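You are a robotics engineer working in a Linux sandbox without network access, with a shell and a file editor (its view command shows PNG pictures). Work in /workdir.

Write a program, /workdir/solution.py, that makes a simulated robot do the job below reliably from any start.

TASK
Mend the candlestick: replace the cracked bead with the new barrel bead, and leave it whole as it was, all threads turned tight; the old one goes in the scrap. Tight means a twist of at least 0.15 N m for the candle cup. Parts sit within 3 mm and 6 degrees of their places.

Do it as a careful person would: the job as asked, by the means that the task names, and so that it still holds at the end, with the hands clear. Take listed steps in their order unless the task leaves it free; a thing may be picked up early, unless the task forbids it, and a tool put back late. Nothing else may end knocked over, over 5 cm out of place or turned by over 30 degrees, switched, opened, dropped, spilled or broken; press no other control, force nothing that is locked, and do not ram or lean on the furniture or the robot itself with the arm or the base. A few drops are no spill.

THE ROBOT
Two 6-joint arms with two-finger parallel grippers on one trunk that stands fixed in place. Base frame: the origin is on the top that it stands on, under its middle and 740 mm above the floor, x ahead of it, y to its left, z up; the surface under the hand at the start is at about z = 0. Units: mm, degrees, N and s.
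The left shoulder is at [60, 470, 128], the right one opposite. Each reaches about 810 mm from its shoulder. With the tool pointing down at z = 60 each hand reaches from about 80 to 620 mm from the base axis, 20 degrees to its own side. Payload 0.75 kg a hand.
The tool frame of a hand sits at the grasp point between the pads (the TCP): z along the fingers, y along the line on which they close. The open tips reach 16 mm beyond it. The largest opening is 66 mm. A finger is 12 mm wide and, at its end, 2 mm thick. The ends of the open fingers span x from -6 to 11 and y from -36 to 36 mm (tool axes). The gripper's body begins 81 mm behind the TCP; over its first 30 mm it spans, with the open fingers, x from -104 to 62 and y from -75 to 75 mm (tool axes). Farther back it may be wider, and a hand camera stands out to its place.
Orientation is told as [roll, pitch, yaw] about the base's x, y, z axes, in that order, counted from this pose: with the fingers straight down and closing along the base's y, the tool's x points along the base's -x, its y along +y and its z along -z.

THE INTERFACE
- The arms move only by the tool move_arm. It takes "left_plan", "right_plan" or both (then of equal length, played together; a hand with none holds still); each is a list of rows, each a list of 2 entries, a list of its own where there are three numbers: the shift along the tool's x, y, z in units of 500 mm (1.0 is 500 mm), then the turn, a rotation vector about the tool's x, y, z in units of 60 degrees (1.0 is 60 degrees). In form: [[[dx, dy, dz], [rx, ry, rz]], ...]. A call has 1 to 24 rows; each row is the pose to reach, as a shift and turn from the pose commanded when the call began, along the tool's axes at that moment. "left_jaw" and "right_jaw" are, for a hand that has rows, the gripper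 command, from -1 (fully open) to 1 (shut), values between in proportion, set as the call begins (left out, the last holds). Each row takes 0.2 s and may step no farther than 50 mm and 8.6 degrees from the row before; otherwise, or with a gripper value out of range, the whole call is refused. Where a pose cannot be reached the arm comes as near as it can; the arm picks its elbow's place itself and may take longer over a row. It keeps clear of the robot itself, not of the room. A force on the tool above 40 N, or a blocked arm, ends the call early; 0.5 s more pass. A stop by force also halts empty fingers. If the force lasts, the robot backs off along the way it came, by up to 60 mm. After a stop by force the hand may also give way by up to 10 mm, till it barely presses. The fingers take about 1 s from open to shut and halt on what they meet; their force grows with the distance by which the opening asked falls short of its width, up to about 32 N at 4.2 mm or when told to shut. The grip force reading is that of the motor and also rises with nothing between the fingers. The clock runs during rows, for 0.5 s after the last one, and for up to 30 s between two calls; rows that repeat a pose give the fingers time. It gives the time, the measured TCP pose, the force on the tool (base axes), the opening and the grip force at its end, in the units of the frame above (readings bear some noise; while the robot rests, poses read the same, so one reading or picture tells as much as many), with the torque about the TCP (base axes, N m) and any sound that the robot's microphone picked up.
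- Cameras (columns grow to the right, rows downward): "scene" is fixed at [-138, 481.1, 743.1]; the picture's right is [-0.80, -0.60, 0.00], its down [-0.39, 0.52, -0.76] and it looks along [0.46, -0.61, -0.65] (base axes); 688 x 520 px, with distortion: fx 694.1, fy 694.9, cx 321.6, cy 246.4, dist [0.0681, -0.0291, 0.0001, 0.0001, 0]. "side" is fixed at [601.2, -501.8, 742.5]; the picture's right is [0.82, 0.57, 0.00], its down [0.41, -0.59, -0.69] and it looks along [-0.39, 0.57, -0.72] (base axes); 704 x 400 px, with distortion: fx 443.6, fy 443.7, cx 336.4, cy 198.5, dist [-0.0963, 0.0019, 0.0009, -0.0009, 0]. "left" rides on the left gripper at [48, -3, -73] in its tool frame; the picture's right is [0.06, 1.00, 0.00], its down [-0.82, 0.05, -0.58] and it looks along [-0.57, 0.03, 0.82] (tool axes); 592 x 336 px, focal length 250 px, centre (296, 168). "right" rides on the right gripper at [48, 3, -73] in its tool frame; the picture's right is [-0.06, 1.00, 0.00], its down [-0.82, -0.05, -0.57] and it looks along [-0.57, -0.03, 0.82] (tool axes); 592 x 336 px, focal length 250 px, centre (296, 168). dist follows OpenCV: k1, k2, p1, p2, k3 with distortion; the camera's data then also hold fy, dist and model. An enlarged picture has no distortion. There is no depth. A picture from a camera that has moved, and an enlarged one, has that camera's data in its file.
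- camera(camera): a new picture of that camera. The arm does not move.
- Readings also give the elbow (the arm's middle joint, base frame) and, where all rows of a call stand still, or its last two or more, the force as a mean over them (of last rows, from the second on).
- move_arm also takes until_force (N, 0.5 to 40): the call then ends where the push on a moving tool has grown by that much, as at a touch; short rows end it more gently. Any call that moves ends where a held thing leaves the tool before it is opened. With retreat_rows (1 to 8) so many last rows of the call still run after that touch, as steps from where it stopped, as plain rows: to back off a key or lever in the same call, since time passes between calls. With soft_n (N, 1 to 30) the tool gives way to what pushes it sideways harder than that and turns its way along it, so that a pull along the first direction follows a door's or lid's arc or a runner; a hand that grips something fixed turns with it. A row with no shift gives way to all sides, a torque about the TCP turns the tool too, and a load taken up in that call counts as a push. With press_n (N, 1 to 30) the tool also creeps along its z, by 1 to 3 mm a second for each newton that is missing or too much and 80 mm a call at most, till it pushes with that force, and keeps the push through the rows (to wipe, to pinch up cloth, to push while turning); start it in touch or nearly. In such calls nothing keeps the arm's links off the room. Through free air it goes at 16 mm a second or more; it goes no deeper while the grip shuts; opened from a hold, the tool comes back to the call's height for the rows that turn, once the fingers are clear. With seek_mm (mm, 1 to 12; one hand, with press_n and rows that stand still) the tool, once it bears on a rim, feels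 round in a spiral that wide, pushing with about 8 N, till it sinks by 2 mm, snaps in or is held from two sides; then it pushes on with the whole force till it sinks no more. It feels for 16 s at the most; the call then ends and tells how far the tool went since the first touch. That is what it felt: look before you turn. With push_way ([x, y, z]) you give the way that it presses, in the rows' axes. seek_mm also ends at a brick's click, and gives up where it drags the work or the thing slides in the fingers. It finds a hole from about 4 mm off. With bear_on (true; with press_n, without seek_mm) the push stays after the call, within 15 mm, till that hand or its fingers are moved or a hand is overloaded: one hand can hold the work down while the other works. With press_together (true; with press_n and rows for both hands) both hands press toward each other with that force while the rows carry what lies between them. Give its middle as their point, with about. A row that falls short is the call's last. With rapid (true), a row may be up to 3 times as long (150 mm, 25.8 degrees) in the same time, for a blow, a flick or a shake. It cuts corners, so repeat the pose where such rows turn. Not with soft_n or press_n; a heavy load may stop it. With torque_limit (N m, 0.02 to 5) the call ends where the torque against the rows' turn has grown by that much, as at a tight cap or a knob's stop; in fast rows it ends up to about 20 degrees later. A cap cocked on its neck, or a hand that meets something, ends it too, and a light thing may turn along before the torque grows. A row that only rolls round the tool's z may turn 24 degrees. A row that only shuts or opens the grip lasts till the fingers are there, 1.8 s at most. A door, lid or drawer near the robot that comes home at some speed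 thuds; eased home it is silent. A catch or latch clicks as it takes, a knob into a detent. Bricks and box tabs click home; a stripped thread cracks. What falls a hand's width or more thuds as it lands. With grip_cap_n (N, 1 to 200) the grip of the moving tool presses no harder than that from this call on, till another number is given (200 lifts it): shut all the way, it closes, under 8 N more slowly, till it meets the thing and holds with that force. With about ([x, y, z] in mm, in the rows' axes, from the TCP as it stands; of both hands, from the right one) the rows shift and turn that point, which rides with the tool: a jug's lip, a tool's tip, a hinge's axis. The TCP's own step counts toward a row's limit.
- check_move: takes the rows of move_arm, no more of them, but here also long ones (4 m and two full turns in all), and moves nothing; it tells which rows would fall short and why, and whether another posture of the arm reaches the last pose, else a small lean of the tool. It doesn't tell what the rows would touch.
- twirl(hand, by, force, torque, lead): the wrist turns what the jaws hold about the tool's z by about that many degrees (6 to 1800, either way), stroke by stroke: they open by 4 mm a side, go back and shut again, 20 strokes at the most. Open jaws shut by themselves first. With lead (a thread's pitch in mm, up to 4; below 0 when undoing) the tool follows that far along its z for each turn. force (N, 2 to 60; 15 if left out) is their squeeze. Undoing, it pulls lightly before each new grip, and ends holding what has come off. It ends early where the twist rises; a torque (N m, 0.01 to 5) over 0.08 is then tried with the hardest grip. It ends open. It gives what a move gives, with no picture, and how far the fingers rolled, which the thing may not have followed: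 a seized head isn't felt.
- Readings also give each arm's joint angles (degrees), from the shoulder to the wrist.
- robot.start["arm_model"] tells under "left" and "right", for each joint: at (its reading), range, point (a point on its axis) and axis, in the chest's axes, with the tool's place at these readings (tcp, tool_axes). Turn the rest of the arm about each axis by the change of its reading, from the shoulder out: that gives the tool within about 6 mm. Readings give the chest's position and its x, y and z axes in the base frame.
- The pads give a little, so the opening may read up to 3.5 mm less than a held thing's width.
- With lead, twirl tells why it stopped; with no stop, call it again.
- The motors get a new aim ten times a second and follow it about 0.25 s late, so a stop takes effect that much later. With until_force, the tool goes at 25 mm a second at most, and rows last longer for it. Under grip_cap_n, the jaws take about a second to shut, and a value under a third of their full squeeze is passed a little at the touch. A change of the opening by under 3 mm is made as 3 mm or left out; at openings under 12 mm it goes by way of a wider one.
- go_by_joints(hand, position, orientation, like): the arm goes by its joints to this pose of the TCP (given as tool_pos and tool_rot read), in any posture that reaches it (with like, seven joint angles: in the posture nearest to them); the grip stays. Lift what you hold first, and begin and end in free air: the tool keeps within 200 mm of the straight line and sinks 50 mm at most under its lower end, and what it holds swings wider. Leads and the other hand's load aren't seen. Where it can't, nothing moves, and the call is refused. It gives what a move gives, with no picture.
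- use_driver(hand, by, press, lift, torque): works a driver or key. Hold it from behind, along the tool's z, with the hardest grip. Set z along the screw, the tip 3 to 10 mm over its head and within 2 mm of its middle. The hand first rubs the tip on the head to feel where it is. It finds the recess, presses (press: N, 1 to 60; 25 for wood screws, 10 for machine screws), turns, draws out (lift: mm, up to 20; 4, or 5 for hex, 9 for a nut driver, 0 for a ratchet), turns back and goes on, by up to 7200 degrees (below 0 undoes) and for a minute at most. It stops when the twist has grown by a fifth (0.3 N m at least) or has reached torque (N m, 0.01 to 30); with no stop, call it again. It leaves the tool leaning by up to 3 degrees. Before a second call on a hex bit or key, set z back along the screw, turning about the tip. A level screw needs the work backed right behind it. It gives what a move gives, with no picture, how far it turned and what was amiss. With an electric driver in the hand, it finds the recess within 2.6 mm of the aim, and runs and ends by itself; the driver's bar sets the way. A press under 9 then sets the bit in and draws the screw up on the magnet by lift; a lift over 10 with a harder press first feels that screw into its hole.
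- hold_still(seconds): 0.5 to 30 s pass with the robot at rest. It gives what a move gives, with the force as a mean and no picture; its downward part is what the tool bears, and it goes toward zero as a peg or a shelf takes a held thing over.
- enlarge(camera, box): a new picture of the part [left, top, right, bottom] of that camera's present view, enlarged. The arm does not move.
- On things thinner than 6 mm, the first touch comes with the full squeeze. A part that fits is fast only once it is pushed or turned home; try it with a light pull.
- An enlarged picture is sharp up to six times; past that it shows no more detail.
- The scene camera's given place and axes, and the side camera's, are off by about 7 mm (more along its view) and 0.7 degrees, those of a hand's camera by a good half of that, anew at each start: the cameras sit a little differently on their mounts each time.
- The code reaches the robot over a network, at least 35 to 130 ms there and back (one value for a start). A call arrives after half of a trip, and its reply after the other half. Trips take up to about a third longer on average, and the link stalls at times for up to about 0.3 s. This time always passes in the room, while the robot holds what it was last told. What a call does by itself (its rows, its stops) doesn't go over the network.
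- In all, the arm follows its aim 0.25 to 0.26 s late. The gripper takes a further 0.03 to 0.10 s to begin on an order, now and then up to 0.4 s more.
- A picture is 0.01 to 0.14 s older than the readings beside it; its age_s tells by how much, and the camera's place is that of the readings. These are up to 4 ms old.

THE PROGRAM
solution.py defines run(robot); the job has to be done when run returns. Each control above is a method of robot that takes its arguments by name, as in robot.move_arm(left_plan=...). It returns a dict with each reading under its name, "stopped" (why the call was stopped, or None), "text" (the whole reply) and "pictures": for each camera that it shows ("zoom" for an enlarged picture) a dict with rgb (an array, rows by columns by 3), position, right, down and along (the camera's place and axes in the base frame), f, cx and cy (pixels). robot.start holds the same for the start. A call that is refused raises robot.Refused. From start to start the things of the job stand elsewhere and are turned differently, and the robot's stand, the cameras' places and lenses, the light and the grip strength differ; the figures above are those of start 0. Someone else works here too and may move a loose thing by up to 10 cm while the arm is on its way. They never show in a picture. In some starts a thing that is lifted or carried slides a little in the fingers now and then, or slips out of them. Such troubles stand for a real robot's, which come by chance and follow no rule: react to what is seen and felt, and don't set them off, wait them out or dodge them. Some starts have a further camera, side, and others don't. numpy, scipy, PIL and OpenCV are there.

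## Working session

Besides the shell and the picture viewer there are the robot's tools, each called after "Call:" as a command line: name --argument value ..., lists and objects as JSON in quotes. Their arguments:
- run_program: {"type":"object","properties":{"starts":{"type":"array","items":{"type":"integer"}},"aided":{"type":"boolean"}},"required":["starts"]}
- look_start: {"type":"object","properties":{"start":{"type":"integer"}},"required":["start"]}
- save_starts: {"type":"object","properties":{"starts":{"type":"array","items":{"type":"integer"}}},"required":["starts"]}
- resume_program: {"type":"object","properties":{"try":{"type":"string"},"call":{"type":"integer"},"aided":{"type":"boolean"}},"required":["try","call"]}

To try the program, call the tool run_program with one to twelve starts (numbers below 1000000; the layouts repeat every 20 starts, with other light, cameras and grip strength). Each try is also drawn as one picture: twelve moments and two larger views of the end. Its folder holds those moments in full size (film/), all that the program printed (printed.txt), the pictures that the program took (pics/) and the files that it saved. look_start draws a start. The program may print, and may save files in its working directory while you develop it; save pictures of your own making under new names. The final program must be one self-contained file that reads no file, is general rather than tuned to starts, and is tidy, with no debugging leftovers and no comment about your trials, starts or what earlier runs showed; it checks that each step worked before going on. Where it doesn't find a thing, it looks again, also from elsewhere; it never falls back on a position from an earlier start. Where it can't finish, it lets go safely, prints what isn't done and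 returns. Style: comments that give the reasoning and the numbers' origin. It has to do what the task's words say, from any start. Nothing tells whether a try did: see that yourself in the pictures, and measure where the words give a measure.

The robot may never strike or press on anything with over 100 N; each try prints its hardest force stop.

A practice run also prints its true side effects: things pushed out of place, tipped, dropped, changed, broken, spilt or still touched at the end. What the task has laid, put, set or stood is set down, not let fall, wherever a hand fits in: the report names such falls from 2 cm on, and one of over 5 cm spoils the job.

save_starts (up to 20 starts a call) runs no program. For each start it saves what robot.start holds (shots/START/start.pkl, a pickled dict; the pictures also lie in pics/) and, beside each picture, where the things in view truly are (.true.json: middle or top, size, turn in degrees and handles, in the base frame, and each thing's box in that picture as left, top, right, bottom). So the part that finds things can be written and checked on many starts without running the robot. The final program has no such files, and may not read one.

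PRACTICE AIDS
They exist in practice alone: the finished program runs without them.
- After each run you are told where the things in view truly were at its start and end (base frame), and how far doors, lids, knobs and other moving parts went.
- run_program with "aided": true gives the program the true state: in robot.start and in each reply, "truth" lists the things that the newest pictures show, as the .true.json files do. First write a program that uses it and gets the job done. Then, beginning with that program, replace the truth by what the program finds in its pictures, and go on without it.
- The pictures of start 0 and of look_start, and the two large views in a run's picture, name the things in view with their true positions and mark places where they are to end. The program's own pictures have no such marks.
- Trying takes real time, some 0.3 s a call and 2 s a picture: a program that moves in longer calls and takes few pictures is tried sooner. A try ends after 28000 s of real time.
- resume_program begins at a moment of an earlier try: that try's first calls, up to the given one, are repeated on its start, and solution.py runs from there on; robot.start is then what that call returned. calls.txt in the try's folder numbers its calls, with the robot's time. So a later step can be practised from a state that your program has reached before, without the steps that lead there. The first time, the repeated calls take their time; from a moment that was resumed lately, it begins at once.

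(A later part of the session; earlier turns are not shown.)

```bash
cd /workdir && cat src/d_bench.py
```

```text
# ---------------------------------------------------------------- the bench

ROD_TOP = 176.0
PAD_MIDDLE = 2.5                   # tool x midway across the fingertips, which span -6 to 11 mm
BOARD_TOP, TRAY_FLOOR = 6.0, 4.0
HOVER = 42.0                       # how far back along the fingers a hand looks before it takes a part


class Part(Body):
    """A part that goes on the rod, and how a hand holds it."""

    def __init__(self, belief, name, shape, seat, grip_height, grip_depth, leans):
        super().__init__(belief, name, [(shape, 0)])
        self.seat, self.grip_height, self.leans, self.width = seat, grip_height, leans, 2 * self.radius
        self.grip_point = np.array([PAD_MIDDLE, 0, grip_depth])
        self.colour = self.pieces[0].colour
        self.hover = HOVER if leans[0] else 25
        self.reversible = shape not in ('pan', 'cup')
        self.bore_length = 5.0 if shape == 'pan' else self.height      # the pan is a dish with a thin floor

    def tumbled(self):
        return self.holder is None and angle(self.axis(), UP) > 8


class Bench:
    """Both arms, the cameras and what stands on the table: looking at it and moving among it."""

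    def __init__(self, robot):
        self.robot, self.belief = robot, Belief()
        self.left, self.right = self.arms = [Arm(robot, self.belief, name) for name in ('left', 'right')]
        self.left.other, self.right.other = self.right, self.left
        self.fixed = [FixedCamera(self.belief, name) for name in ('scene', 'side') if name in robot.start['pictures']]
        self.frames = {camera: balanced(robot.start['pictures'][camera.name], camera)
                       for camera in self.fixed + self.arms}
        # What lies under the cracked bead stays on the rod and counts as the stick.
        self.stick = Body(self.belief, 'candlestick', [('foot', 0), ('rod', 0), ('green', 30), ('spacer', 62)])
        # Seats are heights on the stick. Each grip keeps the fingertips a millimetre
        # or more above whatever the part rests on. The barrel sits so low that the
        # hand must lean, or the rod's tip would meet its body.
        self.cup = Part(self.belief, 'candle cup', 'cup', 168, 32, 0, [0, 15, 25, 33, 40])
        self.upper_parts = [Part(self.belief, 'drip pan', 'pan', 163, 9.5, 10.5, [15, 25, 33, 40]),
                            Part(self.belief, 'purple bead', 'purple', 143, 10, 9, [15, 25, 33, 40]),
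                            Part(self.belief, 'orange bead', 'orange', 116, 13.5, 6, [15, 25, 33, 40]),
                            Part(self.belief, 'spacer', 'spacer', 104, 6.5, 12, [15, 25, 33, 40])]
        self.old_bead, self.new_bead = (Part(self.belief, name, 'barrel', 74, 15, 7.5, [29, 36, 43])
                                        for name in ('cracked bead', 'new bead'))
        self.cup.grip_point[0] = 0     # on the wrist's axis, so that rolling turns it in place
        self.parts = [self.cup, *self.upper_parts, self.old_bead, self.new_bead]
        self.board, self.tray = Rectangle('board', (240, 200), BOARD_TOP, 1), Rectangle('scrap tray', (110, 90), 22, 2)
        self.room, self.free_to, self.surveyed = None, np.inf, False
        for arm in self.arms:
            arm.rest = arm.posture(np.array([190, 300 * arm.side, 280.0]), hand_axes(-30 * arm.side, 5))

    def bodies(self):
        return [body for body in [self.stick] + self.parts if body.known]

    def riders(self, holder):
        return [body for body in self.bodies() if body.holder is holder]

    def ground(self, point):
        """The height of what a thing at this place rests on."""
        for rectangle, z in ((self.tray, TRAY_FLOOR), (self.board, BOARD_TOP)):
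            if rectangle.middle is not None and rectangle.beyond(point) < 0:
                return z
        return 0.0

    def among_ours(self, place):
        """Whether a place is short of the leaflet, and most of the table round it was bare or the job's own."""
        ours = (self.room > 0) & (norm((PLAN - place)[..., :2]) < 40)
        return place[0] < self.free_to + 50 and ours.sum() > 0.6 * np.pi * (40 / CELL) ** 2

    # -- looking

    def picture(self, camera, points=None, margin=10):
        """A picture, enlarged to some points and a margin in mm if they are given."""
        if points is None:
            picture = self.robot.camera(camera=camera.name)['pictures'][camera.name]
        else:
            frame = self.frames[camera].refresh()
            uv, pad = frame.pixel(points), 4 + margin * frame.f / max(frame.depth(points).mean(), 50)
            low = np.clip(uv.min(0) - pad, 0, frame.size - 40)
            high = np.clip(uv.max(0) + pad, low + 40, frame.size)
            picture = self.robot.enlarge(camera=camera.name, box=[int(v) for v in (*low, *high)])['pictures']['zoom']
        view = View(picture, camera)
        if camera in self.arms:
            camera.read_view(view)
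        return view.refresh()

    def close_ups(self, wanted, cameras, margin=10):
        points = np.vstack([body.cloud() for owner in wanted for body in [owner] + self.riders(owner)])
        return [self.picture(camera, points, margin) for camera in cameras]

    def fit(self, views, wanted, **limits):
        return fit(self.belief, views, wanted, self.bodies(), self.arms, **limits)

    def look(self, wanted, cameras, margin=10, least=0.35):
        """Measures bodies where they are expected, then allowing for a shift. Tells whether they were there."""
        views = self.close_ups(wanted, cameras, margin)
        if self.fit(views, wanted, least=least):
            return True
        for body in wanted:
            if body.holder in self.arms:
                body.unsettle([4, 0.3, 4], 2)
            elif body.holder is None:
                body.unsettle([6, 6, 0])
        return bool(self.fit(views, wanted, least=max(least, 0.45)))

    def viewpoint(self, arm, target, turn, lean, distance, gap=25):
        """A posture from which a hand's camera sees a point, as near to the wished one as reach allows."""
        bearing = heading(target - arm.shoulder)
        for more_lean, more_distance, share in ((0, 0, 1), (10, 0, 1), (10, 30, 0.7), (20, 40, 0.6), (-10, 0, 1),
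                                                (25, 80, 0.4), (10, 120, 0.3), (30, 140, 0), (-20, -40, 0.5)):
            tool = hand_axes(bearing + turn * share, min(lean + more_lean, 42))
            q = arm.posture(target - tool @ (arm.lens_axes[:, 2] * (distance + more_distance) + arm.lens), tool)
            if q is not None and self.clearance(arm, q, self.obstacles(arm), FULL_OPENING) > gap:
                return q
        return None

    # -- keeping clear

    def obstacles(self, arm, without=()):
        """Points on all that an arm must keep clear of, the other arm and the robot's three feet included."""
        without = [arm, *self.riders(arm), *without]
        clouds = [body.cloud() for body in self.bodies() if body not in without and body.holder not in without]
        clouds += [np.r_[foot[:2], z] + 55 * RING[::5]
                   for foot in ((0, 0), self.left.shoulder, self.right.shoulder) for z in (30, 70)]
        if arm.other not in without:
            tcp, tool, pivots, _ = arm.other.true_chain(arm.other.q)
            clouds.append(tcp + hand_corners(FULL_OPENING) @ tool.T)
            links = np.linspace([pivots[2], pivots[4]], [pivots[4], tcp], 7)
            clouds.append((links[:, :, None] + 35 * RING[::10]).reshape(-1, 3))
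        if self.tray.middle is not None:
            clouds.append(self.tray.rim())
        return np.vstack(clouds)

    def front(self):
        """The x up to which the table is known to be free: just past the job's own things."""
        clouds = [rectangle.rim() for rectangle in (self.board, self.tray) if rectangle.middle is not None]
        clouds += [body.cloud() for body in self.bodies() if body.holder is None]
        return np.vstack(clouds)[:, 0].max() + 15 if self.board.middle is not None else np.inf

    def clearance(self, arm, q, obstacles, opening, at_work=False):
        """The least gap (mm) between an arm in a posture, with what it holds, and all else.

        At work, the fingertips and what they hold are meant to be down on the table.
        """
        tcp, tool, pivots, _ = arm.true_chain(q)
        corners = tcp + hand_corners(opening) @ tool.T
        near = obstacles[norm(obstacles - tcp) < 330]
        forearm = np.linspace(pivots[2], pivots[4], 9)
        # The leaflet stands somewhere past the front, and leans away by 20 degrees or more.
        gaps = [hand_distance((near - tcp) @ tool, opening), norm(obstacles[::3, None] - forearm).ravel() - 40,
                self.free_to + 0.35 * corners[:, 2] - corners[:, 0], corners[:-4 if at_work else None, 2] - BOARD_TOP]
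        at, axes = arm.pose()
        for body in [] if at_work else self.riders(arm):
            base, frame = body.pose()
            base, frame = tcp + tool @ axes.T @ (base - at), tool @ axes.T @ frame
            local = (near - base) @ frame
            gaps.append(np.max([norm(local[:, :2]) - body.radius, -local[:, 2], local[:, 2] - body.height], 0))
            gaps.append((base + body.skin @ frame.T)[:, 2] - BOARD_TOP)
        return np.concatenate(gaps).min()

    def travel(self, arm, goal):
        """Takes an arm to a posture by the simplest route that keeps 20 mm clear of things, or nearly."""
        if abs(goal - arm.q).max() < 1.5 * DEG:
            return
        obstacles, opening = self.obstacles(arm), max(arm.opening, (1 - arm.jaw) * FULL_OPENING / 2)
        ends = [(arm.true_chain(q)[0], self.clearance(arm, q, obstacles, opening)) for q in (arm.q, goal)]

        def moved(q, by):
            tcp, tool = arm.true_chain(q)[:2]
            q, miss = arm.readings_for(tcp + by, tool, q)
            return q if miss < 0.5 and arm.easy(q) else None

        def raised(q, rise):
            return moved(q, rise * unit(UP - arm.true_chain(q)[1][:, 2]))

        def spare(route):
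            gaps = []
            for a, b in zip([arm.q] + route, route):
                count = int(max(norm(arm.chain(a)[0] - arm.chain(b)[0]) / 15, abs(a - b).max() / (4 * DEG))) + 2
                for q in np.linspace(a, b, count)[1:]:
                    # Close to either end, the gap that the end itself has will do.
                    tcp = arm.true_chain(q)[0]
                    need = min(20, *(gap - 2 + 0.2 * norm(tcp - end) for end, gap in ends))
                    gaps.append(self.clearance(arm, q, obstacles, opening) - need)
            return min(gaps)

        def routes():
            yield []
            # The higher end first steps out level, towards the lower one.
            (high, top), (_, low) = sorted(zip((arm.q, goal), (tcp for tcp, _ in ends)), key=lambda end: -end[1][2])
            for share in (0.4, 0.7, 1):
                yield [moved(high, share * (low - top) * [1, 1, 0])]
            for rise in (40, 90, 160, 240):
                a, b = raised(arm.q, rise), raised(goal, rise)
                yield from ([b], [a], [a, b])
            for rise in (0, 40, 90):
                yield [raised(arm.q, rise), arm.rest, raised(goal, rise)]

        best = -12, None
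        for route in routes():
            if all(q is not None for q in route):
                best = max(best, (spare(route + [goal]), route), key=lambda option: option[0])
                if best[0] >= 0:
                    break
        if best[1] is None:
            raise Setback('no clear way for the %s arm' % arm.name)
        note('route', arm.name, len(best[1]), round(best[0], 1), [int(gap) for _, gap in ends])
        arm.swing(best[1] + [goal])

    def rest(self, arm):
        self.travel(arm, arm.rest)

    def stand_back(self):
        """Sends the empty hands to rest, and tells which they are. If one is barred, the other goes first."""
        hands = [arm for arm in (self.right, self.left) if not self.riders(arm)]
        try:
            for arm in hands[::-1]:
                self.rest(arm)
        except Setback:
            for arm in hands:
                self.rest(arm)
        return hands

    def make_room(self, arm, point):
        """Sends the other arm away if it is near where this one is to work."""
        if norm((arm.other.pose()[0] - point)[:2]) < 330:
            self.rest(arm.other)

    def look_down_on(self, arm, place):
        """Sets a hand where its camera sees a place on the table from above, if it reaches."""
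        q = self.viewpoint(arm, place, 0, 0, 330, 60)
        if q is not None:
            self.travel(arm, q)

    def watch_rod(self):
        """Sets the left hand where its camera sees the rod from the side."""
        q = self.viewpoint(self.left, self.stick.at(135), 0, 36, 310)
        if q is not None and abs(q - self.left.q).max() > 4 * DEG:
            self.travel(self.left, q)
            self.left.relax()

    # -- finding things

    def overviews(self):
        """Yields pictures from all cameras; each time the hands look from somewhere else."""
        for x, y, turn in ((None,) * 3, (200, 130, 25), (150, 400, -35), (330, 250, 50)):
            for arm in self.stand_back():
                q = x and arm.posture(np.array([x, y * arm.side, 300.0]), hand_axes(-turn * arm.side, 0))
                if q is not None:
                    self.travel(arm, q)
            yield [self.picture(camera) for camera in self.fixed + self.arms]

    def find_stick(self, views):
        """Looks for the green bead, and tries whether the whole stick stands there."""
        for view in views:
            for place in blobs(view, 'green', 46, 20)[:4]:
                if 100 < place[0] < 560 and abs(place[1]) < 420:
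                    self.stick.put(place * [1, 1, 0], [20, 20, 0.01], 0.02)
                    if self.fit(self.close_ups([self.stick], [view.camera], 35), [self.stick], least=0.45):
                        return True
        return False

    def stands_at(self, part, place, view, views):
        """Tries whether a part stands upright where a picture shows its colour."""
        part.put(place * [1, 1, 0] + self.ground(place) * UP, [10, 10, 0.05], 0.02)
        if not self.fit(self.close_ups([part], [view.camera], 25), [part], least=0.55):
            return False
        # Out there it may be a picture on the leaflet, which a second camera would see elsewhere.
        seconds = [other.camera for other in views if other is not view and other.refresh().shows(part.at(), 20)]
        return place[0] < self.free_to + 20 or any(self.fit(self.close_ups([part], [camera]), [part], least=0.55)
                                                   for camera in seconds)

    def lies_at(self, part, place):
        """Looks at a place from the room and then from above, and tries whether a lost part lies there."""
        others = [body for body in self.bodies() if body is not part]
        part.put(place * [1, 1, 0] + self.ground(place) * UP, 1, 1)

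        def close_ups(cameras):
            cameras = [camera for camera in cameras if self.frames[camera].refresh().shows(place, 12)]
            return [view for view in self.close_ups([part], cameras, 25) if in_sight(view, part, others)]

        hands = self.stand_back()
        views = close_ups(self.fixed)
        for arm in hands:
            self.look_down_on(arm, place)
        near = close_ups(hands)
        return bool(near) and self.fit_any_way(part, place, views + near)

    def fit_best(self, views, part, starts, least, bonus=lambda: 0):
        """Fits a part from several starts (the arguments of its put), and keeps the fit that scores best."""
        before, fits = (self.belief.x, self.belief.cov, part.axes), []
        for start in starts:
            self.belief.x, self.belief.cov = before[0].copy(), before[1].copy()
            part.put(*start)
            share = self.fit(views, [part], least=least)
            if share:
                note('way', share, float(bonus()), part.at(), angle(part.axis(), UP), heading(part.axis()))
                fits.append((share + bonus(), self.belief.x, self.belief.cov, part.axes))
        self.belief.x, self.belief.cov, part.axes = max(fits, key=lambda found: found[0])[1:] if fits else before
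        return bool(fits)

    def fit_any_way(self, part, place, views):
        """Tries each way that a part may rest at a place. Tells whether one of them fits.

        The right part meets about 0.9 of its outline, and some other thing under 0.7; the barrel
        meets less, as the board is bluish too. A bead's outline is nearly round, and the pan's is
        much the same from both faces, so the way is also judged by where the bore shows.
        """
        least = 0.55 if part.colour == 'blue' else 0.7

        def resting(axes, doubt):
            base = (place - axes[:, 2] * part.height / 2) * [1, 1, 0]
            return base + (self.ground(place) - (part.skin @ axes[2]).min()) * UP, [8, 8, 3], doubt, axes

        def bonus():
            return 0.4 * bore_marks(views, part, part.axis()[None])[0]

        ways = [(0, 0), (180, 0)] + [(tilt, azimuth) for tilt in (90, 50) for azimuth in range(0, 360, 30)]
        starts = [resting(tipped(*way), 15) for way in ways if not (part.reversible and way >= (90, 180))]
        if not self.fit_best(views, part, starts, least, bonus):
            return False
        if part.reversible:
            ways = np.array([tipped(tilt, azimuth) for tilt in range(0, 91, 3) for azimuth in range(0, 360, 4)])
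            ways = [part.pose()[1], ways[bore_marks(views, part, ways[:, :, 2]).argmax()]]
            place = part.at(part.height / 2)
            self.fit_best(views, part, [resting(axes, 1.5) for axes in ways], least, bonus)
            if part.axis()[2] < 0:
                part.axes = part.axes * [1, -1, -1]
        if angle(part.axis(), UP) < 12 and abs(part.lowest() - self.ground(part.at())) < 3:
            part.stand_at(self.ground(part.at()))
        note('lies', part.name, part.at(part.height / 2), angle(part.axis(), UP), heading(part.axis()))
        # A fit that floats or sinks into the table has matched some other thing.
        return -5 < part.lowest() < self.ground(part.at()) + 7

    def find_part(self, part, views):
        """Looks for a part by its colour, and tries the places that no other thing explains.

        At first it stands upright. One that was lost may lie any way, likely near where it was last
        seen, and not among other people's things, some of which look much like it.
        """
        others, last = [body for body in self.bodies() if body is not part], part.at()
        seen = [(place, view) for view in views
                for place in blobs(view, part.colour, part.height / 2, part.radius, others)[:6]
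                if min(norm(place - arm.shoulder) for arm in self.arms) < 700]
        if self.surveyed:
            places = []
            for place in sorted((place for place, _ in seen), key=lambda place: norm(place - last) // 60) + [last]:
                if self.among_ours(place) and all(norm((place - tried)[:2]) > 12 for tried in places):
                    places.append(place * [1, 1, 0] + (self.ground(place) + part.height / 2) * UP)
            found = any(self.lies_at(part, place) for place in places[:8])
        else:
            found = any(self.stands_at(part, place, view, views) for place, view in seen)
        if not found:
            part.put(last, 1, 1)
            part.known = False
        return found

    def find(self, thing):
        for views in self.overviews():
            if thing in (self.board, self.tray):
                found = thing.find(views)
            else:
                found = self.find_stick(views) if thing is self.stick else self.find_part(thing, views[::-1])
            if found:
                return
        raise Trouble('the %s was not found' % thing.name)

    def calibrate(self, arm, viewpoints):
        """Learns an arm's errors by viewing the stick from several sides, and its camera's from the fingertips."""
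        fingers = False
        for turn, lean, distance in viewpoints:
            q = self.viewpoint(arm, self.stick.at(110), turn, lean, distance)
            if q is None:
                continue
            self.travel(arm, q)
            if not fingers:
                tcp, tool = arm.pose()
                tips = tcp + np.array([[5, 40, 5], [5, -40, 5]]) @ tool.T
                fingers = fit_fingers(self.belief, self.picture(arm, tips, 18))
            doubt = np.sqrt(self.belief.cov[arm.offsets[4], arm.offsets[4]]) / DEG
            if not self.look([self.stick], [arm], 12 + 12 * doubt):
                self.find(self.stick)
        self.rest(arm)

    def survey(self):
        """Finds the stick, learns the arms' errors on it, and then finds the board, the tray and the new bead."""
        for arm in self.arms:
            arm.anchor()
        self.stick.put(np.zeros(3), 1, 1)
        for part in self.parts[:-1]:
            part.put(part.seat * UP, 0.2, 0.2, holder=self.stick)
        if not self.find_stick([self.frames[camera] for camera in self.fixed]):
            self.find(self.stick)
        self.rest(self.left)
        self.calibrate(self.right, ((0, 0, 300), (-60, 5, 270), (-30, 35, 220), (30, 35, 220), (60, 5, 270)))
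        self.calibrate(self.left, ((0, 10, 320), (50, 10, 280), (-40, 30, 260)))
        views = next(self.overviews())
        self.fit([view for view in views if view.camera in self.fixed], [self.stick])
        ours = np.max([plan_view(view, 0)[0] for view in views], 0) > 0.5
        for rectangle in (self.board, self.tray):
            if not rectangle.find(views):
                self.find(rectangle)
        self.free_to = self.front()
        if not self.find_part(self.new_bead, views[::-1]):
            self.find(self.new_bead)
        # All that is neither bare table nor the job's own belongs to someone else. The map tells how far that is.
        for body in (self.stick, self.new_bead):
            ours |= norm((PLAN - body.at())[..., :2]) < body.radius + 25
        for rectangle in (self.board, self.tray):
            ours |= rectangle.beyond(PLAN) < 15
        self.room = cv2.distanceTransform(np.pad(ours, 1).astype(np.uint8), cv2.DIST_L2, 3)[1:-1, 1:-1] * CELL
        self.free_to, self.surveyed = self.front(), True
```

```bash
cd /workdir && cat src/a_geom.py
```

```text
"""Mends the candlestick: swaps its cracked bead for the new barrel bead and screws it tight again.

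The right hand unscrews the candle cup, lifts the cup, drip pan, two beads and a spacer off the rod
and sets them aside, puts the cracked bead in the scrap tray, threads the new bead and the rest back
on in their order, and tightens the cup by feel. The left hand watches the rod from the side, and
fetches or carries what the right cannot reach.

The rod has to be met within about 2 mm, while the arms' readings are off by millimetres and
degrees. So the outlines of the parts are fitted to enlarged pictures, and every fit refines one
shared belief of where the things, the hands and the cameras truly are. Each step is checked by eye
or by the grip; after a setback the robot takes stock and goes on from how things stand.

Units are mm, degrees, N and N m, in the base frame; joint angles are kept in radians.
"""
import cv2
import numpy as np

UP = np.array([0.0, 0.0, 1.0])
DEG = np.pi / 180


class Trouble(Exception):
    """A step could not be done, nor put right."""


class Setback(Exception):
    """A step went wrong in a way that a fresh look and another try may put right."""


# ---------------------------------------------------------------- geometry

def norm(v):
    return np.linalg.norm(v, axis=-1)


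def unit(v):
    return v / (norm(v)[..., None] + 1e-12)


def ramp(x, zero, one):
    return np.clip((x - zero) / (one - zero), 0, 1)


def rotation(vector):
    return cv2.Rodrigues(np.asarray(vector, float))[0]


def rotvec(matrix):
    return cv2.Rodrigues(np.ascontiguousarray(matrix))[0].ravel()


def squared_up(axes):
    """The rotation nearest to three rounded axes."""
    u, _, vt = np.linalg.svd(np.array(axes, float).T)
    return u @ vt


def angle(a, b):
    return np.arccos(np.clip(unit(a) @ unit(b), -1, 1)) / DEG


def heading(v):
    return np.arctan2(v[1], v[0]) / DEG


def level(azimuth):
    return np.array([np.cos(azimuth * DEG), np.sin(azimuth * DEG), 0.0])


def tipped(tilt, azimuth):
    """Axes whose z leans by some degrees towards an azimuth."""
    return rotation(level(azimuth + 90) * tilt * DEG)


def from_rpy(roll, pitch, yaw):
    """Tool axes, as columns, from the interface's three angles."""
    return (rotation([0, 0, yaw * DEG]) @ rotation([0, pitch * DEG, 0])
            @ rotation([roll * DEG, 0, 0]) @ np.diag([-1.0, 1.0, -1.0]))


def to_rpy(tool):
    m = tool @ np.diag([-1.0, 1.0, -1.0])
    return [np.arctan2(m[2, 1], m[2, 2]) / DEG, -np.arcsin(m[2, 0]) / DEG, np.arctan2(m[1, 0], m[0, 0]) / DEG]


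def turn_between(a, b):
    """The least rotation that takes direction a to b."""
    return rotation(unit(np.cross(a, b)) * angle(a, b) * DEG)


def hand_axes(azimuth, lean):
    """Fingers down, leaning forward along an azimuth; the jaws close level."""
    return from_rpy(0, -lean, azimuth)


def turns_about(point, axes=np.eye(3)):
    """Twists (turn, shift at the origin) of unit turns about lines through a point."""
    return np.vstack([axes, np.cross(point, axes.T).T])


def shifts_along(axes=np.eye(3)):
    return np.vstack([np.zeros((3, 3)), axes])


# ---------------------------------------------------------------- the parts

def rounded(radius, end_radius, height, power):
    """Profile of a bead with flat ends: power 2 gives a ball, power 1 a barrel."""
    t = np.linspace(-1, 1, 11)
    r = (radius ** power - (radius ** power - end_radius ** power) * t * t) ** (1 / power)
    return np.c_[r, (t + 1) * height / 2]


# Every part is turned about its bore. Each is given as convex pieces: a colour
# and a profile of (radius, height above the part's underside) in mm, measured
# from the parts' outlines in enlarged pictures.
SHAPES = {
    'foot': [('brass', [(56.1, 0), (56.1, 7.4), (50.5, 11.3), (14, 22)])],
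    'green': [('green', rounded(20.2, 12.9, 32, 2))],
    'spacer': [('brass', [(11.5, 0), (13.35, 1.8), (13.35, 10.2), (11.5, 12)])],
    'barrel': [('blue', rounded(18.0, 12.6, 30, 1))],
    'orange': [('orange', rounded(17.0, 10.4, 27, 2))],
    'purple': [('purple', [(8.75, 0), (14.5, 6), (14.5, 14), (8.75, 20)])],
    'pan': [('brass', [(10, 0), (24.9, 2.9), (27.8, 5.1), (27.8, 14)])],
    'cup': [('brass', [(8.9, 0), (8.9, 11)]),
            ('brass', [(8.9, 11), (14.4, 15), (14.4, 35.7)]),
            ('brass', [(14.4, 35.7), (15.9, 38.4), (15.9, 40)])],
    'rod': [('steel', [(3, 0), (3, 175), (2, 176)])],
}
RING = np.array([level(a) for a in np.arange(0, 360, 6)])


class Piece:
    """A convex solid of revolution, set at a height on its body's axis."""

    def __init__(self, colour, profile, height):
        self.colour = colour
        self.r, self.z = (np.array(profile, float) + [0, height]).T
        self.points = (self.r[:, None, None] * RING + self.z[:, None, None] * UP).reshape(-1, 3)
        # A sparser cloud, some 8 mm apart, for keeping clear of it.
        heights = np.linspace(self.z[0], self.z[-1], int((self.z[-1] - self.z[0]) / 7) + 2)
        self.skin = np.vstack([r * RING[::int(np.clip(75 / r, 2, 15))] + z * UP
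                               for r, z in zip(np.interp(heights, self.z, self.r), heights)])

    def contains(self, local):
        radius = np.interp(local[..., 2], self.z, self.r, left=0, right=0)
        return local[..., 0] ** 2 + local[..., 1] ** 2 < radius ** 2


# ---------------------------------------------------------------- what is believed

class Belief:
    """One Gaussian over all that is unsure: the arms' and cameras' errors and the things' places."""

    def __init__(self):
        self.x, self.cov = np.zeros(0), np.zeros((0, 0))

    def add(self, sigma):
        slots = len(self.x) + np.arange(len(sigma))
        self.x = np.pad(self.x, (0, len(sigma)))
        self.cov = np.pad(self.cov, (0, len(sigma)))
        self.reset(slots, 0, sigma)
        return slots

    def reset(self, slots, value, sigma):
        self.x[slots] = value
        self.cov[slots, :] = 0
        self.cov[:, slots] = 0
        self.cov[slots, slots] = np.square(sigma)

    def widen(self, slots, sigma):
        self.cov[slots, slots] += np.square(sigma)

    def spread(self, slots, twists):
        """Twists that belong to some slots, as columns of the whole state."""
        out = np.zeros((6, len(self.x)))
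        out[:, slots] = twists
        return out


class Body:
    """A thing turned about its z axis. It rests in the room, or rides in a hand or on another body."""

    def __init__(self, belief, name, shapes):
        self.belief, self.name = belief, name
        self.slots = belief.add(np.ones(6))
        self.pieces = [Piece(colour, profile, height) for shape, height in shapes for colour, profile in SHAPES[shape]]
        self.skin = np.vstack([piece.skin for piece in self.pieces])
        self.height = max(piece.z[-1] for piece in self.pieces)
        self.radius = max(piece.r.max() for piece in self.pieces)
        self.axes, self.holder, self.known = np.eye(3), None, False

    def put(self, base, sigma, tilt, axes=np.eye(3), holder=None):
        """Starts afresh from a pose in the room; the sigmas are in mm and degrees."""
        self.set_pose(base, axes, holder)
        self.belief.reset(self.slots, self.belief.x[self.slots], np.r_[np.full(3, tilt * DEG), np.ones(3) * sigma])

    def set_pose(self, base, axes, holder):
        middle = base + axes[:, 2] * self.height / 2
        if holder:
            origin, frame = holder.pose()
            middle, axes = frame.T @ (middle - origin), frame.T @ axes
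        self.axes, self.holder, self.known = axes, holder, True
        self.belief.x[self.slots] = np.r_[0, 0, 0, middle]

    def hand_over(self, holder):
        """Changes what it rides with, keeping all that is known of its pose."""
        before = self.twists()
        self.set_pose(*self.pose(), holder)
        after = self.twists()
        own = after[:, self.slots].copy()
        after[:, self.slots] = 0
        change = np.eye(len(self.belief.x))
        change[self.slots] = np.linalg.solve(own, before - after)
        self.belief.cov = change @ self.belief.cov @ change.T

    def stand_at(self, z):
        """It has settled upright on a level."""
        self.axes = np.eye(3)
        self.belief.reset(self.slots[[0, 1, 2, 5]], [0, 0, 0, z + self.height / 2], [0.02 * DEG] * 3 + [0.05])

    def unsettle(self, sigma, tilt=0.0):
        self.belief.widen(self.slots, np.r_[np.full(3, tilt * DEG), np.ones(3) * sigma])

    def pose(self):
        """The middle of the underside and the axes, in the room."""
        x = self.belief.x[self.slots]
        axes = rotation(x[:3]) @ self.axes
        base = x[3:] - axes[:, 2] * self.height / 2
        if self.holder:
            origin, frame = self.holder.pose()
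            return origin + frame @ base, frame @ axes
        return base, axes

    def at(self, height=0.0):
        base, axes = self.pose()
        return base + height * axes[:, 2]

    def axis(self):
        return self.pose()[1][:, 2]

    def cloud(self):
        base, axes = self.pose()
        return base + self.skin @ axes.T

    def lowest(self):
        return self.cloud()[:, 2].min()

    def twists(self):
        frame = self.holder.pose()[1] if self.holder else np.eye(3)
        own = np.hstack([turns_about(self.at(self.height / 2), frame), shifts_along(frame)])
        return self.belief.spread(self.slots, own) + (self.holder.twists() if self.holder else 0)


# ---------------------------------------------------------------- the hand's shape

# Least and greatest corners, in tool axes, of the fingers' rail, the bracket,
# the wrist and the camera: the interface's spans, split up by the hand's pictures.
HAND_BOXES = np.array([[(-30, -75, -111), (34, 75, -81)], [(-104, -38, -140), (34, 38, -81)],
                       [(-36, -42, -240), (36, 42, -111)], [(30, -22, -111), (66, 22, -62)]], float)
FINGER_TIP = 16.0


def hand_distance(points, opening, boxes=HAND_BOXES):
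    """How far points (tool axes) are from the hand. Each finger is a wedge."""
    back, out = FINGER_TIP - points[..., 2], abs(points[..., 1]) - opening / 2
    distance = np.max([-back, back - 97, -out, 0.92 * (out - np.clip(2 + 0.42 * back, 2, 25)),
                       0.93 * (abs(points[..., 0] - 2.5) - np.clip(8.5 + 0.36 * back, 8.5, 28))], 0)
    for low, high in boxes:
        distance = np.minimum(distance, norm(np.maximum(np.maximum(low - points, points - high), 0)))
    return distance


def clear_of_floor(tcp, tool, floor):
    """A hand's pose, raised if need be to keep the fingertips' lowest corner just above a level."""
    tip = min(tcp[2] + tool[2] @ [x, 0, FINGER_TIP] for x in (-6, 11))
    return tcp + max(0, floor + 0.6 - tip) * UP, tool


def hand_corners(opening):
    boxes = [(box[i, 0], box[j, 1], box[k, 2]) for box in HAND_BOXES for i, j, k in np.ndindex(2, 2, 2)]
    fingers = [(2.5 + i * half, j * (opening / 2 + thick), z)
               for half, thick, z in ((28, 25, -38), (8.5, 2, FINGER_TIP)) for i in (-1, 1) for j in (-1, 1)]
    return np.array(boxes + fingers)
```

```bash
cd /workdir && cat src/b_vision.py src/b_wplan.py
```

```text
# ---------------------------------------------------------------- seeing

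# Each colour's hue and half its width (degrees), and the saturations from which it begins to count
# and counts in full. Glaze and the tray's floor pale where they mirror a lamp; brass must stand out
# from the cream table, whose saturation goes up to 0.25.
COLOURS = {'blue': (226, 22, 0.12, 0.42), 'green': (148, 32, 0.15, 0.4), 'orange': (23, 20, 0.2, 0.52),
           'purple': (282, 36, 0.12, 0.36), 'brass': (42, 18, 0.3, 0.46), 'red': (358, 14, 0.2, 0.34)}


def likeness(rgb, colour):
    """From 0 to 1: how well each pixel matches a colour."""
    hue, sat, val = cv2.split(cv2.cvtColor(np.ascontiguousarray(rgb, np.float32) / 255, cv2.COLOR_RGB2HSV))
    middle, width, pale, full = COLOURS[colour]
    return (ramp(np.abs((hue - middle + 180) % 360 - 180), width + 6, width - 2)
            * ramp(sat, pale, full) * ramp(val * sat, 0.04, 0.09))


class FixedCamera:
    """A camera in the room; its given pose is off by about 7 mm and 0.7 degrees."""

    def __init__(self, belief, name):
        self.belief, self.name, self.gains = belief, name, np.ones(3)
        self.slots = belief.add([0.7 * DEG] * 3 + [9] * 3)

    def camera_pose(self, view):
        x = self.belief.x[self.slots]
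        return view.given_place + x[3:], rotation(x[:3]) @ view.given_axes

    def camera_twists(self, view):
        return self.belief.spread(self.slots, np.hstack([turns_about(view.place), shifts_along()]))


class View:
    """A picture without distortion or colour cast, seen from where its camera is believed to be."""

    def __init__(self, picture, camera):
        self.camera = camera
        # The cut-off keeps a highlight white, whatever the gains.
        self.rgb = np.minimum(picture['rgb'] * camera.gains, 255 * camera.gains.min()).astype(np.float32)
        self.given_place = np.array(picture['position'], float)
        self.given_axes = squared_up([picture['right'], picture['down'], picture['along']])
        self.f, self.centre = picture['f'], np.array([picture['cx'], picture['cy']], float)
        self.size = np.array(self.rgb.shape[1::-1])
        if picture.get('dist') is not None:
            ideal = np.array([[self.f, 0, self.centre[0]], [0, self.f, self.centre[1]], [0, 0, 1]])
            lens = ideal.copy()
            lens[1, 1] = picture.get('fy', self.f)
            self.rgb = cv2.undistort(self.rgb, lens, np.array(picture['dist'], float), None, ideal)

    def refresh(self):
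        self.place, self.axes = self.camera.camera_pose(self)
        return self

    def depth(self, points):
        return (points - self.place) @ self.axes[:, 2]

    def pixel(self, points):
        d = (points - self.place) @ self.axes
        return self.centre + self.f * d[..., :2] / np.maximum(d[..., 2:], 1.0)

    def ray(self, pixels):
        uv = (np.asarray(pixels, float) - self.centre) / self.f
        return unit(np.concatenate([uv, np.ones_like(uv[..., :1])], -1) @ self.axes.T)

    def on_level(self, pixels, z):
        ray = self.ray(pixels)
        return self.place + ray * (z - self.place[2]) / np.minimum(ray[..., 2:], -1e-3)

    def shows(self, points, margin=3):
        uv = self.pixel(points)
        return ((uv > margin) & (uv < self.size - margin)).all(-1) & (self.depth(points) > 10)

    def sample(self, pixels, image=None):
        uv = (pixels - 0.5).astype(np.float32)
        return cv2.remap(self.rgb if image is None else image, uv[..., 0], uv[..., 1],
                         cv2.INTER_LINEAR, borderMode=cv2.BORDER_REPLICATE)

    def across(self, points, normals, steps):
        """Colours along each point's normal, smoothed along the outline."""
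        line = self.pixel(points)[:, None] + normals[:, None] * steps[:, None]
        tangent = (normals[:, ::-1] * [-1, 1])[:, None]
        return sum(self.sample(line + k * tangent) for k in (-1.5, 0, 1.5)) / 3

    def pull(self, points, normals):
        """Rows that tell how far (mm) a twist of these points moves them along their normals."""
        lean = -((self.pixel(points) - self.centre) * normals).sum(1) / self.f
        direction = np.c_[normals, lean] @ self.axes.T
        return np.c_[np.cross(points, direction), direction]


SIGHT_LINE = np.r_[np.arange(-20, 30, 2.0), np.arange(30, 220, 5.0)]


def outlines(view, bodies, arms, spacing=5):
    """Yields (body, piece, points, outward normals in the picture) of the outlines in sight."""
    poses = [body.pose() for body in bodies]
    for body, (base, axes) in zip(bodies, poses):
        for piece in body.pieces:
            cloud = base + piece.points @ axes.T
            if view.depth(cloud).min() < 10 or not view.shows(cloud[::7]).any():
                continue
            uv = view.pixel(cloud)
            hull = cv2.convexHull(uv.astype(np.float32), returnPoints=False)[:, 0]
            hull = np.r_[hull, hull[0]]
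            sides = np.diff(uv[hull], axis=0)
            run = np.r_[0, np.cumsum(norm(sides) + 1e-9)]
            along = np.arange(0, run[-1], spacing)
            points = np.stack([np.interp(along, run, cloud[hull, k]) for k in range(3)], 1)
            normals = unit(sides)[np.searchsorted(run, along, 'right') - 1][:, ::-1] * [1, -1]
            normals *= np.sign(((view.pixel(points) - uv.mean(0)) * normals).sum(1))[:, None]
            seen = view.shows(points)
            points, normals = points[seen], normals[seen]
            # A line of sight just outside the outline must not meet a piece in
            # front of it, nor one of the same colour behind it.
            line = ((points + 0.4 * normals @ view.axes[:, :2].T)[:, None]
                    + unit(view.place - points)[:, None] * SIGHT_LINE[:, None])
            seen = np.ones(len(points), bool)
            for other, (other_base, other_axes) in zip(bodies, poses):
                if norm(other_base - base) > 330:
                    continue
                local = (line - other_base) @ other_axes
                for cover in other.pieces:
                    if cover is not piece:
                        hit = cover.contains(local)
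                        seen &= ~(hit if cover.colour == piece.colour else hit[:, SIGHT_LINE > -2]).any(1)
            for arm in arms:
                tcp, tool = arm.pose()
                if norm(tcp - base) < 330:
                    solid = hand_distance((line[:, SIGHT_LINE > 0] - tcp) @ tool, arm.opening + 1,
                                          HAND_BOXES[:0 if arm is view.camera else 3])
                    seen &= solid.min(1) > 0
            if seen.sum() > 2:
                yield body, piece, points[seen], normals[seen]


def find_edges(view, points, normals, colour, reach):
    """Searches along each normal, within a reach in mm, for where a colour ends.

    Gives the distance (px), whether it was found, and whether the robot's own dull black hides the place.
    """
    px = view.f / view.depth(points).mean()
    # Glaze mirrors its surroundings at the very rim, so the colour is judged over 1.5 mm on either side.
    side, reach = int(np.clip(1.5 * px, 3, 10)), int(max(3, reach * px))
    steps = np.arange(-reach - side, reach + side + 1.0)
    rgb = view.across(points, normals, steps)
    contrast = np.pad(norm(rgb[:, 2:] - rgb[:, :-2]), ((0, 0), (1, 1)))
    inside = likeness(rgb, colour) if colour in COLOURS else -np.log(rgb.mean(2) + 8) * 1.5
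    total = np.pad(np.cumsum(inside, 1), ((0, 0), (1, 0)))
    i = np.arange(side, len(steps) - side)
    drop = (total[:, i] - total[:, i - side] - total[:, i + side + 1] + total[:, i + 1]) / side
    if colour == 'steel':
        drop = np.ones_like(drop)
    best = (np.clip(drop, 0, 1) * np.sqrt(contrast[:, i]) * (1 - 0.4 * (steps[i] / reach) ** 2)).argmax(1)
    rows, near = np.arange(len(best)), np.arange(-2, 3)
    weight = contrast[rows[:, None], i[best][:, None] + near] ** 2
    offset = steps[i[best]] + weight @ near / (weight.sum(1) + 1e-6)
    found = (drop[rows, best] > 0.35) & (contrast[rows, i[best]] > 6)
    if colour == 'dark':
        return offset, found, np.zeros_like(found)
    within = rgb[:, :len(steps) // 2 + 1]
    black = ((within.max(2) < 85) & (np.ptp(within, axis=2) < 4 + 0.14 * within.max(2))).mean(1) > 0.6
    return offset, found & ~black, black


def adjust(belief, measure, reaches):
    """Fits the belief to edges, searched over ever shorter reaches (mm).

    measure(reach) gives, for each edge, how it depends on the state, its
    offset and its noise. The covariance after the fit and the surprise (the
    squared step in sigmas) are returned; the caller takes the fit or drops it.
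    """
    for reach in reaches:
        rows, offsets, noise = measure(reach)
        moved = belief.x - belief.before
        step = np.zeros(len(belief.x))
        for scale in np.geomspace(reach, reach / 4, 5):
            weight = (1 + ((offsets - rows @ step) / np.maximum(scale, noise)) ** 2) ** -2 / noise ** 2
            information = belief.information + rows.T @ (rows * weight[:, None])
            step = np.linalg.solve(information, rows.T @ (weight * offsets) - belief.information @ moved)
        belief.x = belief.x + step
    moved = belief.x - belief.before
    return np.linalg.inv(information), moved @ belief.information @ moved


def best_shift(view, body, bodies, reach):
    """The shift in the picture (px) at which a body's colours match best."""
    scale = min(1.0, view.depth(body.at(body.height / 2)) / view.f * 1.2)
    small = cv2.resize(view.rgb, None, fx=scale, fy=scale, interpolation=cv2.INTER_AREA)
    owner = np.zeros(small.shape[:2], np.int32)
    layers = []
    for other in bodies:
        base, axes = other.pose()
        for piece in other.pieces:
            if piece.colour != 'steel':
                far = abs((view.place - base) @ axes[:, 2] - piece.z.mean()) + norm(view.place - base)
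                code = list(COLOURS).index(piece.colour) + 1 if body in (other, other.holder) else -1
                layers.append((far, code, view.pixel(base + piece.points @ axes.T)))
    for _, code, uv in sorted(layers, key=lambda layer: -layer[0]):
        cv2.fillConvexPoly(owner, cv2.convexHull(np.round(uv * scale - 0.5).astype(np.int32)), code)
    pad = int(reach * scale) + 1
    score = np.zeros((2 * pad + 1, 2 * pad + 1), np.float32)
    for code, colour in enumerate(COLOURS, 1):
        mask = (owner == code).astype(np.float32)
        if mask.sum() > 4:
            around = cv2.dilate(mask, np.ones((7, 7))) * (owner == 0)
            image = cv2.copyMakeBorder(likeness(small, colour), pad, pad, pad, pad, cv2.BORDER_CONSTANT)
            template = (mask - 0.7 * around).astype(np.float32)
            score += cv2.matchTemplate(image, template, cv2.TM_CCORR) / np.sqrt(mask.sum())
    steps = np.arange(-pad, pad + 1) / pad
    score *= 1 - 0.08 * np.add.outer(steps ** 2, steps ** 2)
    if score.max() <= 0:
        return np.zeros(2)
    return (np.array(np.unravel_index(score.argmax(), score.shape))[::-1] - pad) / scale


def fit(belief, views, wanted, bodies, arms, least=0.35, surprise_limit=60):
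    """Fits the belief to pictures, and keeps the result only if the wanted bodies' outlines were truly met.

    Returns the least share of an outline that was met, or 0.
    """
    belief.before, belief.information = belief.x.copy(), np.linalg.inv(belief.cov)
    cov, doubt = belief.cov, 1.5
    for view in views:
        for body in wanted:
            middle = body.at(body.height / 2)[None].repeat(2, 0)
            if not view.refresh().shows(middle, -60).all():
                continue
            rows = view.pull(middle, np.eye(2)) @ (body.twists() - view.camera.camera_twists(view))
            spread = rows @ cov @ rows.T
            sigma, px = np.sqrt(np.linalg.eigvalsh(spread)[1]), view.f / max(view.depth(middle[0]), 30)
            doubt = max(doubt, min(2 * sigma, 8))
            if sigma > 2 and body.holder not in wanted:
                shift = best_shift(view, body, bodies, min(3.5 * sigma + 2, 60) * px) / px
                gain = cov @ rows.T @ np.linalg.inv(spread + np.eye(2))
                belief.x, cov = belief.x + gain @ shift, cov - gain @ rows @ cov
    met = {}

    def measure(reach):
        found = [(np.zeros((0, len(belief.x))), np.zeros(0), np.zeros(0))]
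        met.update({body: np.zeros(2) for body in wanted})
        twists = {body: body.twists() for body in bodies}
        for view in views:
            camera = view.refresh().camera.camera_twists(view)
            for body, piece, points, normals in outlines(view, bodies, arms):
                owners = [owner for owner in (body, body.holder) if owner in met]
                # The rod's edge is any edge, so it counts only once the fit is close.
                if not owners or (piece.colour == 'steel' and reach > 1.6):
                    continue
                px = view.f / view.depth(points)
                offset, good, hidden = find_edges(view, points, normals, piece.colour, reach)
                # Edges of one piece err together, so a long outline counts as about ten.
                noise = np.maximum(0.15, 0.4 / px) * np.sqrt(max(1, good.sum() / 10))
                rows = view.pull(points, normals) @ (twists[body] - camera)
                found.append((rows[good], (offset / px)[good], noise[good]))
                for owner in owners * (piece.colour != 'steel'):
                    met[owner] += (good & (abs(offset + 0.2 * px) < np.maximum(0.8 * px, 1.0))).sum(), (~hidden).sum()
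        return [np.concatenate(column) for column in zip(*found)]

    cov, surprise = adjust(belief, measure, np.r_[np.geomspace(doubt + 1.5, 1.5, 3 + int(doubt / 2)), 1.2, 1.2])
    share = min(hits / max(count, 20) for hits, count in met.values())
    good = share > least and surprise < surprise_limit
    note('fit', views, wanted, bodies, arms, good, met, surprise)
    if good:
        belief.cov = (cov + cov.T) / 2
    else:
        belief.x = belief.before
    return share if good else 0


# The outline of a fingertip as the hand's camera sees it, in tool axes with y
# counted from the pad's face: outer edge, tip and far edge.
FINGER = np.array([(12.6, 7.4, 3), (10, 1.6, 16), (10, 0.25, 16), (0.2, 0.15, 16), (-1.4, 0.75, -1)])


def finger_outline(view, opening):
    """Points (tool axes) on both fingertips' outlines and their outward normals in the picture."""
    tcp, tool = view.camera.pose()
    points, normals = [], []
    for side in (-1, 1):
        corners = (FINGER + [0, opening / 2, 0]) * [1, side, 1]
        uv = view.pixel(tcp + corners @ tool.T)
        for k, count in ((0, 12), (2, 12), (3, 12)):
            t = np.linspace(0.12, 0.88, count)[:, None]
            normal = unit(uv[k + 1] - uv[k])[::-1] * [1, -1]
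            points.append(corners[k] * (1 - t) + corners[k + 1] * t)
            normals.append(np.tile(normal * np.sign((uv[k] + uv[k + 1] - uv[0] - uv[-1]) @ normal), (count, 1)))
    return np.vstack(points), np.vstack(normals)


def fit_fingers(belief, view):
    """Finds how a hand's camera sits on its mount from where it sees the open fingertips."""
    arm = view.camera
    belief.before, belief.information = belief.x.copy(), np.linalg.inv(belief.cov)
    tcp, tool = arm.pose()
    local, normals = finger_outline(view.refresh(), arm.opening)
    steps = np.arange(-16, 16.1, 1.0)
    tries = np.stack(np.meshgrid(steps, steps, steps), -1).reshape(-1, 3)[::2]
    uv = view.pixel(tcp + (local[::2] - tries[:, None]) @ tool.T)
    light = np.log(cv2.GaussianBlur(view.rgb.mean(2), (0, 0), 2) + 8)
    rise = view.sample(uv + 4 * normals[::2], light) - view.sample(uv - 4 * normals[::2], light)
    belief.x[arm.mount[3:]] += tries[np.sqrt(np.clip(rise, 0, 1.5)).sum(1).argmax()]
    met = []

    def measure(reach):
        local, normals = finger_outline(view.refresh(), arm.opening)
        tcp, tool = arm.pose()
        points = tcp + local @ tool.T
        px = view.f / view.depth(points)
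        offset, good, _ = find_edges(view, points, normals, 'dark', reach)
        met.append((good & (abs(offset) < 0.3 * px)).mean())
        rows = view.pull(points, normals) @ (arm.twists() - arm.camera_twists(view))
        return rows[good], (offset / px)[good], np.full(good.sum(), 0.5)

    cov, _ = adjust(belief, measure, (2, 1.5, 1, 1))
    good = met[-1] > 0.55
    note('fingers', view, good, met[-1], 0)
    if good:
        belief.cov = (cov + cov.T) / 2
    else:
        belief.x = belief.before
    return good


def unexplained(view, colour, known):
    """Where a picture has a colour, leaving out what known bodies show of it with a border of 3 mm."""
    mask = (likeness(view.refresh().rgb, colour) > 0.7).astype(np.uint8)
    for body in known:
        base, axes = body.pose()
        for cloud in [base + piece.points @ axes.T for piece in body.pieces if piece.colour == colour]:
            if view.depth(cloud).min() > 10:
                hull = cv2.convexHull(view.pixel(cloud).astype(np.int32))
                cv2.fillConvexPoly(mask, hull, 0)
                cv2.polylines(mask, [hull], True, 0, int(6 * view.f / view.depth(cloud).mean()) + 1)
    return cv2.morphologyEx(mask, cv2.MORPH_CLOSE, np.ones((3, 3)))


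def in_sight(view, body, known):
    """Whether half or more of a body's colour is seen within 20 mm of where it is expected."""
    middle = body.at(body.height / 2)
    px = view.refresh().f / max(view.depth(middle), 30)
    rows, columns = np.nonzero(unexplained(view, body.pieces[0].colour, known))
    near = norm(np.c_[columns, rows] - view.pixel(middle)) < (body.radius + 20) * px
    return near.sum() > 0.5 * cv2.contourArea(cv2.convexHull(view.pixel(body.cloud()).astype(np.float32)))


def bore_marks(views, part, axes):
    """From 0 to 1 for each of some axes: how plainly the pictures show the dark mouth of the bore that faces them."""
    middle, across = part.at(part.height / 2), unit(np.cross(axes, [0.6, 0.01, 0.8]))
    ring = across[:, None] * RING[::6, :1] + np.cross(axes, across)[:, None] * RING[::6, 1:2]
    marks = []
    for view in views:
        facing = axes @ unit(view.refresh().place - middle)
        height = np.where(facing > 0, part.bore_length - 1, 1)      # behind the chamfers
        mouth = middle + (height[:, None] - part.height / 2) * axes
        bore, face = (view.sample(view.pixel(mouth[:, None] + radius * ring)).max(2) + 4 for radius in (2.0, 6.5))
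        marks.append(ramp(bore.mean(1) / np.percentile(face, 25, 1), 0.9, 0.4) * (abs(facing) > 0.3))
    return np.mean(marks, 0)


def blobs(view, colour, z, radius, known=()):
    """Places on a level where a patch of a colour, of about this radius, would lie; likeliest first."""
    mask = unexplained(view, colour, known)
    found = []
    for contour in cv2.findContours(mask, cv2.RETR_EXTERNAL, cv2.CHAIN_APPROX_SIMPLE)[0]:
        moments = cv2.moments(cv2.convexHull(contour))
        if moments['m00'] > 12:
            place = view.on_level(np.array([moments['m10'], moments['m01']]) / moments['m00'] + 0.5, z)
            size = moments['m00'] / (np.pi * (radius * view.f / max(view.depth(place), 1)) ** 2)
            if 0.2 < size < 2.5:
                found.append((abs(np.log(size)), place))
    return [place for _, place in sorted(found, key=lambda item: item[0])]


# A plan of the table top in front of the robot, in cells of 4 mm.
CELL = 4.0
PLAN = np.stack(np.meshgrid(np.arange(0, 640, CELL), np.arange(-600, 600, CELL), [0.0], indexing='ij'), -1)[:, :, 0]
CREAM = np.array([1.0, 1.0, 0.91])     # the table's red, green and blue in a picture with no cast


def table_colour(view):
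    """The table is pale and fills most of the plan. None if the picture shows too little of that."""
    middle = view.refresh().shows(PLAN) & (abs(PLAN[..., 0] - 280) < 180)
    if middle.sum() < 400:
        return None
    rgb = view.sample(view.pixel(PLAN))[middle] + 4
    return np.median(rgb[rgb.mean(1) >= np.median(rgb.mean(1))], 0)


def balanced(picture, camera):
    """Learns a camera's colour cast from the table in its first picture, and gives that picture without it."""
    table = table_colour(View(picture, camera))
    if table is not None:
        camera.gains = CREAM / table / np.mean(CREAM / table)
    return View(picture, camera)


def plan_view(view, z):
    """A picture laid out on the plan, as three maps from 0 to 1: bare table, dark board and red."""
    points, table = PLAN + z * UP, table_colour(view)
    seen = view.shows(points)
    if table is None:
        return np.zeros((3,) + seen.shape)
    rgb = view.sample(view.pixel(points)) + 4
    ratio = rgb / table                # the light varies, so all is told against the table
    shade = ratio.mean(2)
    tint = (ratio - shade[..., None]) / shade[..., None]
    bare = ramp(shade, 0.62, 0.72) * ramp(norm(tint), 0.14, 0.08)
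    dark = ramp(shade, 0.85, 0.75) * ramp(shade, 0.22, 0.3) * ramp(norm(tint), 0.45, 0.35)
    red = np.maximum(likeness(rgb, 'red'), likeness(rgb, 'blue') > 0.9)       # the tray may hold a bead
    return np.array([bare, dark, red]) * seen


class Rectangle:
    """A flat thing on the table: the board or the tray."""

    def __init__(self, name, size, top, shade):
        self.name, self.size, self.top, self.shade = name, np.array(size, float), top, shade
        self.middle, self.axes, self.known = None, None, False

    def find(self, views):
        """Matches its shape, with bare table around it, to some pictures. Tells whether it was found."""
        # Seen aslant, its sides smear it out on the plan. Its footprint is what it covers at both its levels.
        maps = np.array([[plan_view(view, z) for z in (0, self.top)] for view in views])
        bare = maps[:, :, 0].max((0, 1))
        inside = maps[:, :, self.shade].min(1).max(0) * (1 - bare)
        reach = int(norm(self.size) / 2 / CELL) + 7
        grid = np.moveaxis(np.mgrid[-reach:reach + 1, -reach:reach + 1], 0, -1) * CELL
        best = 0.62
        for yaw in np.arange(0, 180, 5.0):
            axes = rotation([0, 0, yaw * DEG])
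            beyond = (abs(grid @ axes[:2, :2]) - self.size / 2).max(-1)
            body, around = beyond < 0, (beyond > 0) & (beyond < 20)
            score = (cv2.filter2D(inside, -1, body / body.sum() - around / around.sum(), borderType=cv2.BORDER_CONSTANT)
                     + cv2.filter2D(bare, -1, around / around.sum(), borderType=cv2.BORDER_CONSTANT) / 4) / 1.25
            if score.max() > best:
                best, self.middle, self.axes = score.max(), PLAN.reshape(-1, 3)[score.argmax()], axes
        note('rectangle', self.size, self.middle, best)
        self.known = best > 0.62
        return self.known

    def lies_round(self, place, views):
        """Whether the tray's red is seen round a place on its floor, where no finger or bead hides it."""
        ring = (place + np.arange(20, 33, 4)[:, None, None] * RING).reshape(-1, 3)
        self.known = False
        for view in views:
            rgb = view.refresh().sample(view.pixel(ring)[None])
            red = (likeness(rgb, 'red') > 0.5) & view.shows(ring)
            other = (rgb.max(2) > 100) & (likeness(rgb, 'blue') < 0.2) & view.shows(ring) & ~red
            note('tray', red.sum(), other.sum())
            self.known |= red.sum() > 3 * other.sum() + 30
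        return self.known

    def beyond(self, points):
        """How far points lie outside it, in plan; negative inside."""
        return (abs((points - self.middle) @ self.axes[:, :2]) - self.size / 2).max(-1)

    def rim(self):
        t = np.linspace(-0.5, 0.5, 13)
        edges = [np.c_[t, np.full(13, end)][:, ::way] for end in (-0.5, 0.5) for way in (1, -1)]
        return self.middle + (np.vstack(edges) * self.size) @ self.axes[:, :2].T + self.top * UP
```

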